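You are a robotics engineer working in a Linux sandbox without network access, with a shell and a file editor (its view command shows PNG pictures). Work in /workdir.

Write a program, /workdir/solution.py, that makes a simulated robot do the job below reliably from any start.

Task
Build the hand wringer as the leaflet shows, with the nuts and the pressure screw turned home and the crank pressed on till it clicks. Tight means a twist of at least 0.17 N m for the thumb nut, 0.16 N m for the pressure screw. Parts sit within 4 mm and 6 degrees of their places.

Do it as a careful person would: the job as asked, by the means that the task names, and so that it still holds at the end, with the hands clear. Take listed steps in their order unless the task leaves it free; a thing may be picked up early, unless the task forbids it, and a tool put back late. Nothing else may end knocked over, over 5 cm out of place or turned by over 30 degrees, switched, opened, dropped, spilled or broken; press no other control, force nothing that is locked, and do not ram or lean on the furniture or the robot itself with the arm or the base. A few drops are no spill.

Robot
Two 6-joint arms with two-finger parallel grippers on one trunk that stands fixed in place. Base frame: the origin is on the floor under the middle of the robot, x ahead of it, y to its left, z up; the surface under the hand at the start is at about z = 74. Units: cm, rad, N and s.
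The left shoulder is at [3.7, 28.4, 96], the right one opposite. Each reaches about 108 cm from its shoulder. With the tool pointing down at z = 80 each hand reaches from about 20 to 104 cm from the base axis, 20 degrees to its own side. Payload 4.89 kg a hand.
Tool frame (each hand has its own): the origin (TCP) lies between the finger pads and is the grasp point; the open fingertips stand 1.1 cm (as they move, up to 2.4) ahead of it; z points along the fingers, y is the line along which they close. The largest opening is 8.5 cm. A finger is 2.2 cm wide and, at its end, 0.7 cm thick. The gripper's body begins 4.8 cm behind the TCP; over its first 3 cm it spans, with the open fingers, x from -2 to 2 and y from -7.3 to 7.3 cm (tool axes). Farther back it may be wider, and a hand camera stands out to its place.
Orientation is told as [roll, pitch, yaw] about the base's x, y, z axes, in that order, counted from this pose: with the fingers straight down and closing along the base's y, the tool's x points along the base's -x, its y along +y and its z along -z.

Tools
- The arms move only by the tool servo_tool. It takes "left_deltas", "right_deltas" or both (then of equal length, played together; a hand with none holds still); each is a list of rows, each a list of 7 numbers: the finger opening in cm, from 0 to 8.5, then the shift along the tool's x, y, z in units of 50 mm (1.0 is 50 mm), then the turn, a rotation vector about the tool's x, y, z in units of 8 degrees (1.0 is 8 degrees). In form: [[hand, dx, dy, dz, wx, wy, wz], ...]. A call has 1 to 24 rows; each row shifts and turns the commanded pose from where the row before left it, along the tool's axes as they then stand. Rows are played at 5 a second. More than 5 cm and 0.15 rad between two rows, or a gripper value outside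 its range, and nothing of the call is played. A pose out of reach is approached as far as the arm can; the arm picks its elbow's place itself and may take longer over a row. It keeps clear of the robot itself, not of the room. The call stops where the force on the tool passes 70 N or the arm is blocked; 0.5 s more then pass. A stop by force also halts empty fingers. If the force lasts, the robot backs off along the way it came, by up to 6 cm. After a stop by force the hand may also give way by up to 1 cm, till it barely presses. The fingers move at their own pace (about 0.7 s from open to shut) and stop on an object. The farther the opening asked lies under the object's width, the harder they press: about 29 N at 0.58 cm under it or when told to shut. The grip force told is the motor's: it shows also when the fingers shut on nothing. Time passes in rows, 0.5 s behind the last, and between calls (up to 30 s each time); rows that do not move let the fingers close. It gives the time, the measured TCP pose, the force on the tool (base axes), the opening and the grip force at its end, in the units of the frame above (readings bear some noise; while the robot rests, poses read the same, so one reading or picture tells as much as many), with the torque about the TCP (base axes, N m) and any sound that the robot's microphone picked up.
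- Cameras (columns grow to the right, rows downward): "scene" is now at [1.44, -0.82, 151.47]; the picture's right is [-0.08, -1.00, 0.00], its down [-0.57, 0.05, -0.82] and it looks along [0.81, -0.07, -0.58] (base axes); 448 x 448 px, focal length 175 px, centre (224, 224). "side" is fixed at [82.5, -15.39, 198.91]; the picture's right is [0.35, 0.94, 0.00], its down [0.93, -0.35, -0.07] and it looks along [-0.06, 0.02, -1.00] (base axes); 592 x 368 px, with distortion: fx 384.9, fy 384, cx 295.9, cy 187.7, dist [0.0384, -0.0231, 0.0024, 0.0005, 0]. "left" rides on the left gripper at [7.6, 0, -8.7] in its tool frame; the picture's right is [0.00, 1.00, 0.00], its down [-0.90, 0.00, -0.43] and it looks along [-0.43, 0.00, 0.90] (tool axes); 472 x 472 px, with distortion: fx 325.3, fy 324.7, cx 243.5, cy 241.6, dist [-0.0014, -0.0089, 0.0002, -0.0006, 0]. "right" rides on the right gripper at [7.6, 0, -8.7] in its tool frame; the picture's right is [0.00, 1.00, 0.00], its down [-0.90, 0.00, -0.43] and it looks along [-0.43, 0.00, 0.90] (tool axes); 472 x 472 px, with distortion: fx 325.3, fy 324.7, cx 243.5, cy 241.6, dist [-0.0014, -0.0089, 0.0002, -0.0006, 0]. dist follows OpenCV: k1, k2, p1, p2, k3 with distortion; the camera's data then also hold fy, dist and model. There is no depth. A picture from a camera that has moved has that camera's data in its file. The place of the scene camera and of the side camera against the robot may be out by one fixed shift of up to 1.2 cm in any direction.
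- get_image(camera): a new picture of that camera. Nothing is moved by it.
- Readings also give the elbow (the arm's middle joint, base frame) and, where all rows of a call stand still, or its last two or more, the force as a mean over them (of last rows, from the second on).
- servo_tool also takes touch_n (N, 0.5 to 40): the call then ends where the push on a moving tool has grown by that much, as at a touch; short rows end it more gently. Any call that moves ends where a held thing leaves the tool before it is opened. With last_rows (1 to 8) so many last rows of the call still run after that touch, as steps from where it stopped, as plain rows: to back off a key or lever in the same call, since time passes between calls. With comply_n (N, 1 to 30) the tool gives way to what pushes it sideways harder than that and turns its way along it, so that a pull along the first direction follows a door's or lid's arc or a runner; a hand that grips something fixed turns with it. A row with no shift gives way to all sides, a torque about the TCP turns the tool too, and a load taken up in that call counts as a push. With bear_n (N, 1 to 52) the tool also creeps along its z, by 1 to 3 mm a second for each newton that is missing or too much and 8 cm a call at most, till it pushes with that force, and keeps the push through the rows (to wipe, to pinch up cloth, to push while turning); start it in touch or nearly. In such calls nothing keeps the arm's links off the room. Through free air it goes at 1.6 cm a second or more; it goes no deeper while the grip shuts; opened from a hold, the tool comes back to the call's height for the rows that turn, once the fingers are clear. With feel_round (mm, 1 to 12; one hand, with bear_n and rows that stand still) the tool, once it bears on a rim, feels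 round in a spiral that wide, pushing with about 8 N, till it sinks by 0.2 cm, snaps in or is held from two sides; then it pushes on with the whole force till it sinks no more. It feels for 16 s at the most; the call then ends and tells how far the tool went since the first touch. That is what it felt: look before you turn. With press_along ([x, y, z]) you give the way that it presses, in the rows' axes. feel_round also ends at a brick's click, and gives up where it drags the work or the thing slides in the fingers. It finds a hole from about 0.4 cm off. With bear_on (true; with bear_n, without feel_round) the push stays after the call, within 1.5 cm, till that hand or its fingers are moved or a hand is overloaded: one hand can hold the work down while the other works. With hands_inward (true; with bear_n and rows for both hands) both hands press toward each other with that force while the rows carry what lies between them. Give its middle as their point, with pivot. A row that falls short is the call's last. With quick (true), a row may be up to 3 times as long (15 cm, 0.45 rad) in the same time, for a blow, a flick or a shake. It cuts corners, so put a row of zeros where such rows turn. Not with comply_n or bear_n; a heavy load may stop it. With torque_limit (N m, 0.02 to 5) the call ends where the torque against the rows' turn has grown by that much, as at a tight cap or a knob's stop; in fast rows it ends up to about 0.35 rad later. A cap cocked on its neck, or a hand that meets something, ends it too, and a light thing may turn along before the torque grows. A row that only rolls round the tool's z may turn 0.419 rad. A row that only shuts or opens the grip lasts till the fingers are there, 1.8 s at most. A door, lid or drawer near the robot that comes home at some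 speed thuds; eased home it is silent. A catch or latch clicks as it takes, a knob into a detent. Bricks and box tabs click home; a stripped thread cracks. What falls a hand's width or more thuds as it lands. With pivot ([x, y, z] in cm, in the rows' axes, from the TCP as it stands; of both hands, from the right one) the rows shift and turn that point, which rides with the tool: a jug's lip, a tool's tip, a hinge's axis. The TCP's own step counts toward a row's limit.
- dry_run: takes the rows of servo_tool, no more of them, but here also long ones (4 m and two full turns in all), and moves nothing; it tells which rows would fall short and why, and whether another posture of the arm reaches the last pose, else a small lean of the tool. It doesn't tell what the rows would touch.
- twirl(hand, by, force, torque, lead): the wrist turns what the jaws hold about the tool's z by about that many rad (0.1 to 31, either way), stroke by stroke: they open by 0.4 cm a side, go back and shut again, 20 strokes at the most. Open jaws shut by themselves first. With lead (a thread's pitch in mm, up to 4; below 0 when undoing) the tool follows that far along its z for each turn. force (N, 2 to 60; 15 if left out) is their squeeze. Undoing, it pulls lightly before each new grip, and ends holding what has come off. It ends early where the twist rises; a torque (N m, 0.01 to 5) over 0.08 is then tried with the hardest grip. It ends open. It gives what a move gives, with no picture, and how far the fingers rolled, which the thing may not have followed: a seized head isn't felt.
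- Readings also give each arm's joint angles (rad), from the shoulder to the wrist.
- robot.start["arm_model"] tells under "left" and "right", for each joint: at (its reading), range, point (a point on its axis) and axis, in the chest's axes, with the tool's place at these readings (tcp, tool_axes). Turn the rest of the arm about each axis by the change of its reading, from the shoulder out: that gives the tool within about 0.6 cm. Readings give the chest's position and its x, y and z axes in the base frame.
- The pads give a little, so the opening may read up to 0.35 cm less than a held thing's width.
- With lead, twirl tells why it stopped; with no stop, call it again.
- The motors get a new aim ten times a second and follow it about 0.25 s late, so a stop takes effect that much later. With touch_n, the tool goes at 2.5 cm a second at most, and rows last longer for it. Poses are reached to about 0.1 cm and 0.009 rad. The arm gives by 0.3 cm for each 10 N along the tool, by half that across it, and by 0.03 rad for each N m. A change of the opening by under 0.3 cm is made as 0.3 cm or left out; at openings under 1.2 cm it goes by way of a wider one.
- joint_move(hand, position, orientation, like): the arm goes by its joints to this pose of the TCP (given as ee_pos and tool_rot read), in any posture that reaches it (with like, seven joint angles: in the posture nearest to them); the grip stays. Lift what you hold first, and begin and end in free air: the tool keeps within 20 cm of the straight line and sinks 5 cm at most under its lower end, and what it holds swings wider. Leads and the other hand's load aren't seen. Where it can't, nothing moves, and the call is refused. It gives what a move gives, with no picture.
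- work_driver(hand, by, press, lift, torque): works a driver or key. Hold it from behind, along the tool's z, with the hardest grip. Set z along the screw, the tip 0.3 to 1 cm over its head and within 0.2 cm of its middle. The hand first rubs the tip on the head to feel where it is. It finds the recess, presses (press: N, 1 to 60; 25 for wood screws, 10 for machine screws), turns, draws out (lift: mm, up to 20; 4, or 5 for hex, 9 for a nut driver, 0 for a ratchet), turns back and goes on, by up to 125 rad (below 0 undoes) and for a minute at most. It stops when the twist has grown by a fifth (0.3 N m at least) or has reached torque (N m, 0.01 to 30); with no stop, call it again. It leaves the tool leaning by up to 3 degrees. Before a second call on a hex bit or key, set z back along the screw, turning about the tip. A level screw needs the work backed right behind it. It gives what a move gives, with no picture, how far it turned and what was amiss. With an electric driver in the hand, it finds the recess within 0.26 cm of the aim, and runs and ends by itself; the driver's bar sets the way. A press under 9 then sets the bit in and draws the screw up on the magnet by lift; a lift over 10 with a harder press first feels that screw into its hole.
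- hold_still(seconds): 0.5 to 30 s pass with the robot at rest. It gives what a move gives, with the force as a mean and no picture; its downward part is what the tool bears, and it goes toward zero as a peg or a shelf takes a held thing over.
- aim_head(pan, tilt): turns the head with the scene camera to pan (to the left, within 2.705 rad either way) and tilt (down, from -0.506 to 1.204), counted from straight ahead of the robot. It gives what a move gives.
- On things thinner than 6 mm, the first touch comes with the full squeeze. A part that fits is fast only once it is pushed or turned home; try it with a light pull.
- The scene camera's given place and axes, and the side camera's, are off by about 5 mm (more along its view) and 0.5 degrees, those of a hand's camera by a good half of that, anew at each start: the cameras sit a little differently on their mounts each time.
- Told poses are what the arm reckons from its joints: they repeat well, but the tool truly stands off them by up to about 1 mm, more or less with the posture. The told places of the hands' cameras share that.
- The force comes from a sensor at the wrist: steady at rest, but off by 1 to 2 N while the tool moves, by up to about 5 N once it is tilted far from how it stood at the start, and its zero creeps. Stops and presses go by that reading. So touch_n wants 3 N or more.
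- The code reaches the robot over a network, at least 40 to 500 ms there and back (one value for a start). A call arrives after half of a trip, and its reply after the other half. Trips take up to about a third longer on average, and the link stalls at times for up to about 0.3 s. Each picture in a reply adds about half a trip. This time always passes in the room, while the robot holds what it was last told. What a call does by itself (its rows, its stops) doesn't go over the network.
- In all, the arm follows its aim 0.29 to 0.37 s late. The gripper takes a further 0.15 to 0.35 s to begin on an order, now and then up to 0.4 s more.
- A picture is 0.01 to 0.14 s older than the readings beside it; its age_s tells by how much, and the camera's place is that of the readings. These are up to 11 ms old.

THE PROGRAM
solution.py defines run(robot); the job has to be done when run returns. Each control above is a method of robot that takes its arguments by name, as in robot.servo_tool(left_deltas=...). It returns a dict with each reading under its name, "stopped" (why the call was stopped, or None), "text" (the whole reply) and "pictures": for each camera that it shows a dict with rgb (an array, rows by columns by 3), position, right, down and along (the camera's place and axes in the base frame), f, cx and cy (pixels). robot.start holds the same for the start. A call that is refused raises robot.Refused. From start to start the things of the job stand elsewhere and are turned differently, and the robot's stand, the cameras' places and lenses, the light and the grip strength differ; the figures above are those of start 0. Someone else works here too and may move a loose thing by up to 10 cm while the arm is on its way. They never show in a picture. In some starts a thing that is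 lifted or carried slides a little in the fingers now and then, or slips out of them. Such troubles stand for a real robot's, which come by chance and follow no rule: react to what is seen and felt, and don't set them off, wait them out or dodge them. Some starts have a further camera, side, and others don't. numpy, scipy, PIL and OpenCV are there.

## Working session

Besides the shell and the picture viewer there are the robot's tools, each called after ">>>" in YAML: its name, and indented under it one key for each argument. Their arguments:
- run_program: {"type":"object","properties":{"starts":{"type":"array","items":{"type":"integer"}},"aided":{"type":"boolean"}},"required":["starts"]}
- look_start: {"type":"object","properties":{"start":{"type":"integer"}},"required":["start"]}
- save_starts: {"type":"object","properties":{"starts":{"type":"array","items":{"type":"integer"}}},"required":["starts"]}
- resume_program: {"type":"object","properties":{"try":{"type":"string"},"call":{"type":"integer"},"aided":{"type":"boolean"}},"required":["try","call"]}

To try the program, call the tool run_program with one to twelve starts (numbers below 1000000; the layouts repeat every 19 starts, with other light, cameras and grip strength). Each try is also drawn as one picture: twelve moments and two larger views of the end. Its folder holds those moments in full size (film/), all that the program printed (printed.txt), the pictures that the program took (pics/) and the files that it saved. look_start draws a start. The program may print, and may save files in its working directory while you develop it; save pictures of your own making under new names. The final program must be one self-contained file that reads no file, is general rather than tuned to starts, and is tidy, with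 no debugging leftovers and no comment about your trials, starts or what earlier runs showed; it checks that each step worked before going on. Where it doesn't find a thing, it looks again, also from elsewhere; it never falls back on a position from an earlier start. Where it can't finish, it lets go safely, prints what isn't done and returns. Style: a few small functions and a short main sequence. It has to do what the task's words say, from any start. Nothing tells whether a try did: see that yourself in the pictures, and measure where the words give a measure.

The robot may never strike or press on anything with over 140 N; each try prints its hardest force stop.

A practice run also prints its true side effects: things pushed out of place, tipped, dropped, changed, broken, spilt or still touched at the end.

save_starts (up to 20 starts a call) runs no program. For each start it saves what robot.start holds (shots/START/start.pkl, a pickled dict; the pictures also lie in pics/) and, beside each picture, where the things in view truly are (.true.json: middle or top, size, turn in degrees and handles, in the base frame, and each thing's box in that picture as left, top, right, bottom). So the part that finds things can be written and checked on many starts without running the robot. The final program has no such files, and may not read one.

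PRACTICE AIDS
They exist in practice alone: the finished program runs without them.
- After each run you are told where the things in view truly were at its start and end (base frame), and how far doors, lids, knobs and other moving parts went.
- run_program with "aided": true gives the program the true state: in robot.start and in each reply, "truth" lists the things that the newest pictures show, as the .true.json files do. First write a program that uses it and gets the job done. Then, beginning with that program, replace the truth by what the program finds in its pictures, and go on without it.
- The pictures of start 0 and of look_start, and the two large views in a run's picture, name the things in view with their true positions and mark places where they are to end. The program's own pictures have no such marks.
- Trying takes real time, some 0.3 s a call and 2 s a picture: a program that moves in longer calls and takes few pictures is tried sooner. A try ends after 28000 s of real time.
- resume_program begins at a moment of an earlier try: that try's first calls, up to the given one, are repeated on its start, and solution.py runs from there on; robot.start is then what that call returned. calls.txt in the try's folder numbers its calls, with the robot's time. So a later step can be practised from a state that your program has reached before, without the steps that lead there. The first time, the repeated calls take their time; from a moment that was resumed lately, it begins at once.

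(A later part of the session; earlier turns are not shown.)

View /tmp/a.png

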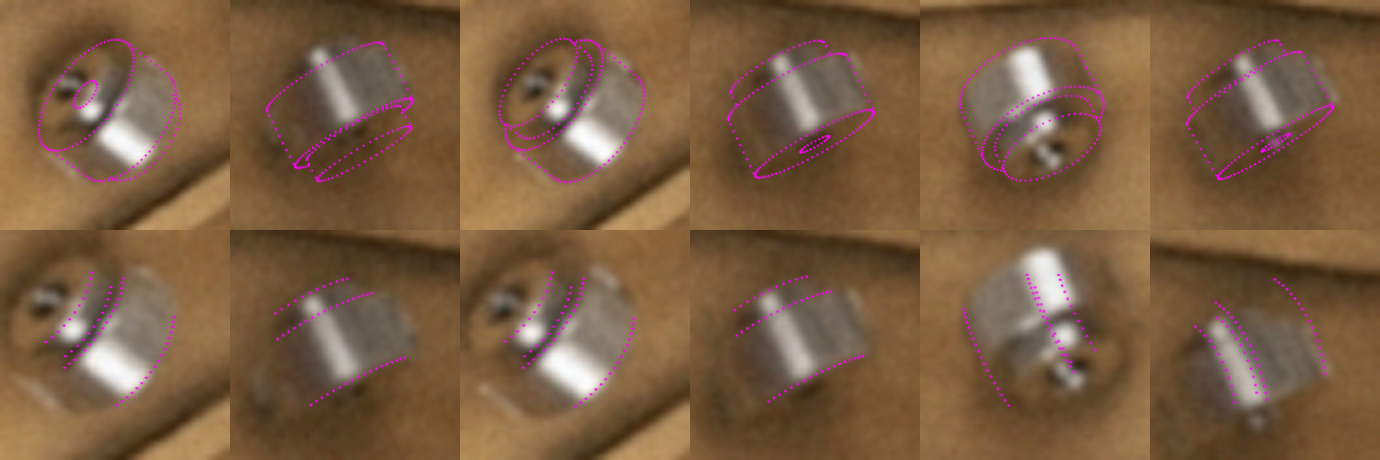

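```bash
cd /workdir; wc -l src/*.py; cat dev/build.py
```

```text
   178 src/a_geometry.py
   198 src/b_parts.py
   182 src/c_vision.py
   296 src/d_arms.py
   403 src/e_search.py
   385 src/f_handling.py
    98 src/g_frame.py
   259 src/h_steps.py
    56 src/i_main.py
  2055 total
"build.py final | dev [first last [state]]"
import sys,glob,re
if sys.argv[1]=='final':
    text=''.join(open(f).read() for f in sorted(glob.glob('/workdir/src/*.py')))
    text=''.join(l for l in text.splitlines(True) if not l.rstrip().endswith('# dev'))
    open('/workdir/solution.py','w').write(text);compile(text,'solution.py','exec');print(len(text.splitlines()),'lines')
else:
    # self-contained snapshot, so that src may be edited while it runs
    text=''.join(open(f).read() for f in sorted(glob.glob('/workdir/src/*.py')))
    lib=open('/workdir/dev/lib.py').read()
    lib=''.join(l for l in lib.splitlines(True) if not l.startswith('for _f in'))
    extra=open(sys.argv.pop(2)).read() if sys.argv[1]=='exp' else ''
    first,last=(int(a) for a in (sys.argv[2:4] or (0,99)))
    state=sys.argv[4] if len(sys.argv)>4 else None
    text+='\n'+lib+f'''
def run(robot):
    import traceback
    bench={'restore(robot,%r)'%state if state else 'Bench(robot)'}
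    done={first}
    try:
        for _,step,*arguments in STEPS[{first}:{last}]:
            note('=====',done,_,'cpu',round(time.process_time()))
            insist(bench,step,*arguments);done+=1;save(bench,done)
        if {last}>50: insist(bench,clear_hands)
    except Trouble: print('NOT DONE',STEPS[done][0])
    except Exception: traceback.print_exc(file=sys.stdout);note(traceback.format_exc())
    print('steps',done,'time',bench.reply['time_s'],'cpu',round(time.process_time()))
'''
    text+=extra
    open('/workdir/solution.py','w').write(text);compile(text,'solution.py','exec')
```

```bash
cd /workdir; cat src/a_geometry.py src/b_parts.py
```

```text
import contextlib
import functools
import itertools

import cv2
import numpy as np
from scipy.spatial import ConvexHull
from scipy.spatial.transform import Rotation

X, Y, Z = np.eye(3)
PI = np.pi


# ---------------------------------------------------------------- poses (4 x 4 matrices, cm and rad)

def pose(place=(0, 0, 0), turn=(0, 0, 0)):
    """The pose with this place and this rotation vector."""
    T = np.eye(4)
    T[:3, :3] = cv2.Rodrigues(np.array(turn, float))[0]
    T[:3, 3] = place
    return T


def shift(x=0.0, y=0.0, z=0.0):
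    return pose((x, y, z))


def spin(axis, angle):
    return pose(turn=angle * axis)


def inv(T):
    out = np.eye(4)
    out[:3, :3] = T[:3, :3].T
    out[:3, 3] = -T[:3, :3].T @ T[:3, 3]
    return out


def apply(T, points):
    return np.asarray(points, float) @ T[:3, :3].T + T[:3, 3]


def turn_of(T):
    return Rotation.from_matrix(T[:3, :3]).as_rotvec()


def yaw_of(T):
    return np.arctan2(T[1, 0], T[0, 0])


def wrap(angle, period=2 * PI):
    return (angle + period / 2) % period - period / 2


def unit(v):
    return v / np.maximum(np.linalg.norm(v, axis=-1, keepdims=True), 1e-12)


def gap(A, B):
    """The distance and the angle between two poses."""
    return np.linalg.norm(A[:3, 3] - B[:3, 3]), np.linalg.norm(turn_of(inv(A) @ B))


# ---------------------------------------------------------------- shapes

def box(xs, ys, zs):
    return np.array(list(itertools.product(xs, ys, zs)), float)


def prism(axis, span, outline):
    """An outline in the two other axes, drawn out along an axis (0, 1 or 2)."""
    return np.array([np.insert(np.array(p, float), axis, s) for s in span for p in outline])


def lathe(axis, profile, centre=(0, 0), sides=24):
    """A round piece about an axis from (radius, height) pairs."""
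    a = np.arange(sides) * 2 * PI / sides
    circle = np.c_[np.cos(a), np.sin(a)]
    return np.vstack([prism(axis, [h], r * circle + centre) for r, h in profile])


def mirrored(pieces, *axes):
    for axis in axes:
        pieces = pieces + [p * (1 - 2 * np.eye(3)[axis]) for p in pieces]
    return pieces


class Shape:
    """A rigid thing: convex pieces, flat rings drawn on them (holes, rims) and points along all edges.

    An edge is sharp where the cosine between its faces is under `crease`; the others show only in outline.
    """

    def __init__(self, pieces, rings=(), step=0.25, crease=0.9):
        self.corners = np.vstack(list(pieces) + list(rings))
        self.low, self.high = self.corners.min(0), self.corners.max(0)
        self.centre = (self.low + self.high) / 2
        self.radius = np.linalg.norm(self.corners - self.centre, axis=1).max()
        self.planes, edges, first = [], [], 0
        for piece in pieces:
            hull = ConvexHull(piece)
            self.planes.append(np.unique(hull.equations.round(5), axis=0))
            for f, g in ((f, g) for f, near in enumerate(hull.neighbors) for g in near if f < g):
                n, m = hull.equations[[f, g], :3]
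                if n @ m < 0.9995:
                    edges.append((*(np.intersect1d(*hull.simplices[[f, g]]) + first), n, m, n @ m < crease, False))
            first += len(piece)
        for ring in rings:
            n = unit(np.cross(ring[1] - ring[0], ring[2] - ring[0]))
            edges += [(first + k, first + (k + 1) % len(ring), n, -n, True, True) for k in range(len(ring))]
            first += len(ring)
        self.all_planes, self.firsts = np.vstack(self.planes), np.cumsum([0, *map(len, self.planes[:-1])])
        self.sample_edges(*map(np.array, zip(*edges)), step)
        inner = np.random.default_rng(0).uniform(self.low, self.high, (1000, 3))
        self.inner = inner[self.depth(inner) > 0.05][:60]
        probes = np.vstack([self.corners, self.points, self.inner[:20]])
        self.probes = probes[np.unique(np.round(probes / 0.5), axis=0, return_index=True)[1]]

    def sample_edges(self, i, j, n, m, sharp, drawn, step):
        run = self.corners[j] - self.corners[i]
        length = np.linalg.norm(run, axis=1)
        count = np.ceil(length / step).astype(int)
        e = np.repeat(np.arange(len(i)), count)
        t = np.concatenate([(np.arange(c) + 0.5) / c for c in count])
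        points, along = self.corners[i[e]] + t[:, None] * run[e], unit(run)[e]
        side = np.cross(along, n[e])
        angles = np.arange(16) * PI / 8 + 0.1
        filled = sum(self.depth(points + 0.02 * (np.cos(a) * n[e] + np.sin(a) * side)) > 0 for a in angles)
        own = np.arccos(np.clip(np.sum(n[e] * m[e], 1), -1, 1)) < 0.46
        keep = drawn[e] | ((filled < 15) & (own | ~np.isin(filled, (8, 9))))
        e = e[keep]
        self.points, self.along, self.faces = points[keep], along[keep], np.array([n[e], m[e]])
        self.sharp, self.drawn, self.length = sharp[e], drawn[e], (length / count)[e]
        self.ends, self.t = (i[e], j[e]), t[keep]  # dev

    def resting(self, turn):
        """The pose of the shape, turned by a rotation vector, lying on the plane z = 0 with its middle over the origin."""
        T = pose(turn=turn)
        return shift(*-apply(T, self.centre)[:2], -apply(T, self.corners)[:, 2].min()) @ T

    def depth(self, points):
        """How far points lie inside (below zero: about how far outside)."""
        outside = self.all_planes[:, :3] @ points.T + self.all_planes[:, 3:]
        return -np.maximum.reduceat(outside, self.firsts).min(0)

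    def distance(self, points, within):
        """About how far the nearest of the points is from the shape, if that is less than `within`."""
        near = np.all((points > self.low - within) & (points < self.high + within), axis=1)
        return min(within, -self.depth(points[near]).max()) if near.any() else within

    def hides(self, eye, points, slack=0.04):
        """Which points are hidden from the eye by this shape (all in its own axes)."""
        rays = points - eye
        reach = np.linalg.norm(rays, axis=1)
        rays = rays / reach[:, None]
        hidden = np.zeros(len(points), bool)
        near = np.flatnonzero(np.linalg.norm(np.cross(rays, self.centre - eye), axis=1) < self.radius)
        for p in self.planes if len(near) else ():
            slope = rays[near] @ p[:, :3].T
            t = -(p[:, :3] @ eye + p[:, 3] + slack) / np.where(np.abs(slope) < 1e-9, 1e-9, slope)
            enter, leave = np.where(slope < 0, t, 0).max(1), np.where(slope >= 0, t, 1e9).min(1)
            hidden[near] |= enter < np.minimum(leave, reach[near])
        return hidden

    def facing(self, eye):
        """The edge points that would show from the eye if nothing stood in the way."""
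        a, b = np.sum(self.faces * (eye - self.points), axis=2) > 0
        return np.flatnonzero((a != b) | (self.sharp & a))


def clearance(these, those, within=3.0):
    """The least distance between two lists of (shape, pose), if that is less than `within`."""
    for (a, A), (b, B) in itertools.product(these, those):
        between = inv(B) @ A
        if np.linalg.norm(apply(between, a.centre) - b.centre) < a.radius + b.radius + within:
            within = b.distance(apply(between, a.probes), within)
            within = a.distance(apply(inv(between), b.probes), within)
    return within


# ---------------------------------------------------------------- the shapes of the parts and of the hand
# A part's axes are the frame's once it is fitted: x toward the crank, y to the back, z up.

def ring(axis, radius, height, centre=(0, 0)):
    return lathe(axis, [(radius, height)], centre)


def frame_shape():
    post = np.vstack([box((10.2, 12.2), (1.55, 3.35), (1.45, 18.78)), box((10.4, 12.0), (1.75, 3.15), (19.18,))])
    stud = lathe(2, [(0.29, 19.18), (0.29, 21.8)], (11.2, 2.45), 12)
    bracket = prism(0, (10.6, 11.8), [(3.35, 8.25), (8.3, 8.25), (8.3, 7.47), (3.35, 4.2)])
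    gusset = prism(0, (10.6, 11.8), [(3.35, 1.45), (6.57, 1.45), (3.35, 6.9)])
    pin = lathe(2, [(0.33, 8.25), (0.33, 9.46)], (11.2, 6.2), 12)
    sill = box((10.2, 12.2), (-1.55, 1.55), (1.45, 6.9))
    side_rib = prism(0, (-6.05, 6.05), [(2.9, 1.45), (3.29, 1.45), (3.29, 2.07)])
    end_rib = prism(1, (-1.78, 1.78), [(8.6, 1.45), (9.24, 1.45), (9.24, 2.07)])
    base = [box((-13.5, 13.5), (-7, 7), (0.42, 1.45)), box((-8, 8), (-2, 2), (0, 0.42))]
    return Shape(base + mirrored([post, stud, bracket, gusset, pin], 0, 1)
                 + mirrored([sill, end_rib], 0) + mirrored([side_rib], 1))


def bearing_shape(height, groove_over, groove_under):
    low, high = 0.6 * groove_under, height - 0.6 * groove_over
    cheek = [(1.5, 0), (1.5, height), (0.63 + 0.3 * groove_over, height), (0.63, high + 0.17 * groove_over),
             (0.63, low - 0.2 * groove_under), (0.63 + 0.3 * groove_under, 0)]
    return Shape([box((-1.46, 1.46), (-0.63, 0.63), (low, high))] + mirrored([prism(0, (-1.46, 1.46), cheek)], 1)
                 + mirrored([box((1.05, 1.46), (1.5, 2.1), (0, height))], 0, 1), step=0.15)


def pan_shape():
    def rim(a, b, r, z):
        turns = [(k * PI / 2 + t, k) for k in range(4) for t in np.linspace(0, PI / 2, 5)]
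        return np.array([((a - r) * (1, -1, -1, 1)[k] + r * np.cos(t), (b - r) * (1, 1, -1, -1)[k] + r * np.sin(t), z)
                         for t, k in turns])
    return Shape([np.vstack([rim(8.5, 2.8, 0.55, 1.8), rim(8.38, 2.69, 0.55, 0)])], [rim(8.22, 2.52, 0.35, 1.8)])


def roller_shape(crank_end):
    return Shape([lathe(0, [(1.75, -8), (1.9, -7.85), (1.9, 7.85), (1.75, 8)]), lathe(0, [(0.83, -9.6), (0.83, 9.6)]),
                  lathe(0, [(0.55, -13.1), (0.55, crank_end)])])


def leaflet_shape():
    card = prism(0, (-21.1, 21.1), [(-9.4, 0), (-7.4, 0), (6.0, 27.5)])
    return Shape([card, box((-21.1, 21.1), (-9.3, 9.6), (0, 0.1))], step=0.5)


def cradle_shape():
    return Shape([box((-7, 7), (-6.3, 6.3), (0, 0.8))] + mirrored([box((5, 6.6), (-6.3, 6.3), (0, 2.6))], 0), step=0.5)


def spring_shape():
    back = [(0, 2.6), (2.2, 2.6), (5.0, 2.27), (7.46, 1.68), (9.6, 1.0), (13.13, 1.0)]
    leaf = [prism(1, (-1.3, 1.3), [a, b, (b[0], b[1] - 0.48), (a[0], a[1] - 0.48)]) for a, b in zip(back, back[1:])]
    hook = prism(1, (-1.3, 1.3), [(13.13, 1.0), (13.38, 0.7), (13.38, 0), (13.15, 0), (13.1, 0.52)])
    return Shape(mirrored(leaf + [hook], 0) + [lathe(2, [(0.3, 2.6), (0.3, 3.2)], sides=12)])


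def bridge_shape():
    arm = prism(1, (-1.4, 1.4), [(0, 0), (0, 1.85), (9.8, 1.2), (9.8, 0)])
    return Shape(mirrored([box((9.8, 12.6), (-3.6, 3.6), (0, 1.2)), arm], 0) + [lathe(2, [(1.8, 0), (1.8, 2.0)])],
                 mirrored([ring(2, 0.44, 1.2, (11.2, 2.45))], 0, 1) + [ring(2, 0.69, 2.0)])


def board_shape():
    return Shape([box((-12.4, 12.4), (-2.2, 2.2), (0, 1.1))], mirrored([ring(2, 0.57, 1.1, (11.2, 0))], 0))


def nut_shape():
    return Shape([lathe(2, [(1.22, 0.4), (1.22, 1.5)]), lathe(2, [(0.97, 0), (0.97, 0.4)])], [ring(2, 0.3, 1.5)], 0.15)


def screw_shape():
    bar = np.vstack([box((-x, x), (-y, y), (5.22 - z, 5.22 + z))
                     for x, y, z in ((2.53, 0.23, 0.52), (2.3, 0.46, 0.52), (2.3, 0.23, 0.75))])
    return Shape([bar, lathe(2, [(0.88, 4.02), (0.88, 5.78)]),
                  lathe(2, [(0.3, 0), (0.46, 0.3), (0.46, 4.02)], sides=16)], step=0.15, crease=0.4)


def crank_shape():
    handle = lathe(0, [(0.85, 0.5), (1.09, 1.45), (1.09, 4.65), (0.64, 5.5)], (0, -6))
    return Shape([lathe(0, [(1.05, -1.7), (1.05, 0.5)]), box((-0.5, 0.5), (-0.6, 0.6), (-6, 0)),
                  lathe(0, [(0.89, -0.5), (0.89, 0.5)], (0, -6)), handle], [ring(0, 0.77, -1.7)], 0.15)


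def knuckle(opening):
    """The y and z of a finger's knuckle in the tool's axes."""
    out = opening / 2 - 0.57
    return 1.32 + out, np.sqrt(5.749 ** 2 - out ** 2) - 7.75


def fingertip(opening):
    """How far the fingertips stand ahead of the TCP."""
    return knuckle(opening)[1] + 4.45


@functools.lru_cache(maxsize=None)
def hand_shape(opening, camera=True):
    y, z = knuckle(opening)
    pad = box((-1.1, 1.1), (opening / 2, opening / 2 + 0.8), (z + 0.7, z + 4.45))
    finger = prism(0, (-1.35, 1.35), [(y - 0.6, z - 0.5), (y - 0.55, z + 0.7), (y, z + 3.2), (y + 0.55, z + 3.0),
                                      (y + 2.4, z - 0.3), (y + 2.3, z - 1.2)])
    links = prism(0, (-1.95, 1.95), [(0.7, -7.8), (y - 0.6, z + 0.2), (y, z + 0.6), (y + 0.6, z + 0.2),
                                     (y + 2.4, z - 0.6), (6.8, -6.4), (6.8, -9.2), (3, -9.2)])
    body = [box((-3, 3), (-3.9, 3.9), (-9, -6.4)), lathe(2, [(5.7, -14.5), (5.7, -8.2)], sides=12),
            lathe(2, [(4.3, -20), (4.3, -14.5)], sides=8)]
    return Shape(mirrored([pad, finger, links], 1) + body + camera * [box((3, 9.6), (-2.2, 2.2), (-12.5, -7.7))],
                 step=0.5)


def pads_shape(opening):
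    """Just those edges of the two pads that the hand's camera sees sharply."""
    y, z = opening / 2, knuckle(opening)[1] + 0.7
    pads = Shape(mirrored([box((-1.1, 1.1), (y + 0.15, y + 0.66), (z, z + 3.41)),
                           box((-1.1, 1.1), (y, y + 0.15), (z, z + 3.76))], 1), step=0.1)
    side, ahead = np.abs(pads.points[:, 1]) - y, pads.points[:, 2] - z
    strip = (side > 0.14) & (pads.points[:, 0] > 1.09) & (ahead < 3.42)
    far_edge = (side < 0.01) & (pads.points[:, 0] < -1.09) & (ahead > 0.1) & (ahead < 3.1)
    tip = (side < 0.01) & (np.abs(pads.points[:, 0]) < 0.55) & (ahead > 3.7)
    pads.length = pads.length * (strip | far_edge | tip)
    return pads


UPRIGHT, ON_SIDE, ON_END, OVERTURNED = 0 * X, PI / 2 * X, PI / 2 * Y, PI * X


class Kind:
    """A kind of thing.

    `colour` is how it looks on a table top of the colour WOOD. `rests` are the ways it may lie; it is laid out in
    one of the first `usual` of them, raised by `lift`. `pinches` are the ways to hold it, the best first, each as a
    point, the line along which the pads close, and the width there. `alike` are the turns after which it fits its
    seat as before.
    """

    def __init__(self, name, shape, count, colour, pinches=(), alike=(), rests=(UPRIGHT,), usual=1, lift=0.0):
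        self.name, self.shape, self.count, self.colour = name, shape, count, colour
        self.pinches, self.alike, self.rests = pinches, alike, [shape.resting(turn) for turn in rests]
        self.usual_rests = [shift(z=lift) @ rest for rest in self.rests[:usual]]


def turns(axis, count):
    return [spin(axis, 2 * PI * k / count) for k in range(count)]


def pinches(points, axis, width):
    return [(np.array(point, float), axis, width) for point in points]


def along(xs, z, width):
    return pinches([(x, 0, z) for x in xs], Y, width)


def all_round(z, width):
    return [(z * Z, turn[:3, 0], width) for turn in turns(Z, 12)[:6]]


def bearing(name, colour, height, grooves, grip_at):
    return Kind(name, bearing_shape(height, *grooves), 2, colour,
                pinches([(0, 0, grip_at)], X, 2.92) + pinches([(0, 0, height / 2)], Y, 4.2), HALF_TURNS,
                (UPRIGHT, ON_SIDE, ON_END, OVERTURNED)[:4 - all(grooves)])


WOOD, BASE_TOP = (225, 170, 110), 1.45
HALF_TURNS, ANY_TURN, ROLLS = turns(Z, 2), turns(Z, 12), [spin(X, 0.2 * k) for k in range(-3, 4)]
ANY_WAY, BAR_DOWN = (UPRIGHT, ON_SIDE, OVERTURNED), (spin(Z, 0.17), spin(Z, -0.17))
FRAME = Kind("frame", frame_shape(), 1, (74, 97, 75), pinches(box((-11.2, 11.2), (-6.4, 6.4), (7.5,)), X, 1.2))
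LEAFLET = Kind("leaflet", leaflet_shape(), 1, (196, 177, 151))
STAND = Kind("screw stand", Shape([lathe(2, [(2.4, 0), (2.4, 2.38)])], [ring(2, 0.61, 2.38)]), 1, (193, 142, 91))
CRADLE = Kind("roller cradle", cradle_shape(), 1, WOOD)
PAN = Kind("drip pan", pan_shape(), 1, (231, 214, 191), along((0, -2, 2, -6, 6), 1.65, 5.55), HALF_TURNS, ANY_WAY)
BRONZE = bearing("bronze bearing", (185, 134, 48), 1.8, (True, False), 1.2)
MIDDLE = bearing("middle bearing", (219, 173, 118), 3.8, (True, True), 2.8)
TOP = bearing("top bearing", (90, 80, 72), 2.2, (False, True), 1.8)
DRIVE_ROLLER = Kind("drive roller", roller_shape(15.6), 1, (171, 161, 150), along((0.3, -0.7, 1.3), -0.3, 3.8), ROLLS,
                    lift=0.77)
TOP_ROLLER = Kind("top roller", roller_shape(13.1), 1, (245, 224, 190), along((0, -1, 1), -0.3, 3.8),
                  [a @ b for a in HALF_TURNS for b in ROLLS], lift=0.77)
SPRING = Kind("leaf spring", spring_shape(), 1, (74, 68, 67),
              along((0, -1.7, 1.7, -3.4, 3.4), 2.0, 2.6) + pinches([(-1.6, 0, 2.36), (1.6, 0, 2.36)], Z, 0.48), HALF_TURNS, ANY_WAY)
CUP = Kind("thrust cup", Shape([lathe(2, [(1.19, 0), (1.19, 1.38)])], [ring(2, 0.36, 0)], 0.15), 1, (198, 150, 60),
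           all_round(1.05, 2.38), ANY_TURN, ANY_WAY)
BRIDGE = Kind("bridge", bridge_shape(), 1, (102, 130, 102), along((0,), 1.1, 3.6) + along((-3.2, 3.2), 1.0, 2.8), HALF_TURNS, ANY_WAY)
NUT = Kind("thumb nut", nut_shape(), 4, (209, 191, 175), all_round(1.1, 2.44), ANY_TURN, ANY_WAY)
SCREW = Kind("pressure screw", screw_shape(), 1, (82, 72, 64),
             [(z * Z, roll[:3, 0], 0.9) for z in (2.6, 2.0) for roll in BAR_DOWN] + pinches([(0, 0, 5.4)], Y, 1.76)
             + pinches([(-2.1, 0, 5.21), (2.1, 0, 5.21)], Z, 1.48), ANY_TURN,
             [turn_of(pose(turn=ON_SIDE) @ roll) for roll in BAR_DOWN] + [UPRIGHT], 3)
BOARD = Kind("feed board", board_shape(), 2, (252, 212, 156), along((0, -3, 3, -9, 9), 0.95, 4.4), HALF_TURNS)
CRANK = Kind("crank", crank_shape(), 1, (164, 146, 100),
             pinches([(0, 0, -3.3), (0, 0, -2.6)], X, 1.0) + pinches([(2.6, 0, -6)], Z, 2.18),
             [spin(X, 0.2 * k) for k in range(-8, 9)], (ON_SIDE, -ON_SIDE, 0.2 * Y - ON_END), 2)
CRANK_HANDLE = np.array([3.6, 0, -6]), Y, 2.18
WORK_ROOM = Shape([box((-15, 25), (-9.5, 9.5), (1.2, 20))], step=1.0)
BRASS = BRONZE, CUP
PARTS = [PAN, BRONZE, DRIVE_ROLLER, MIDDLE, TOP_ROLLER, TOP, SPRING, CUP, BRIDGE, NUT, SCREW, BOARD, CRANK]
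```

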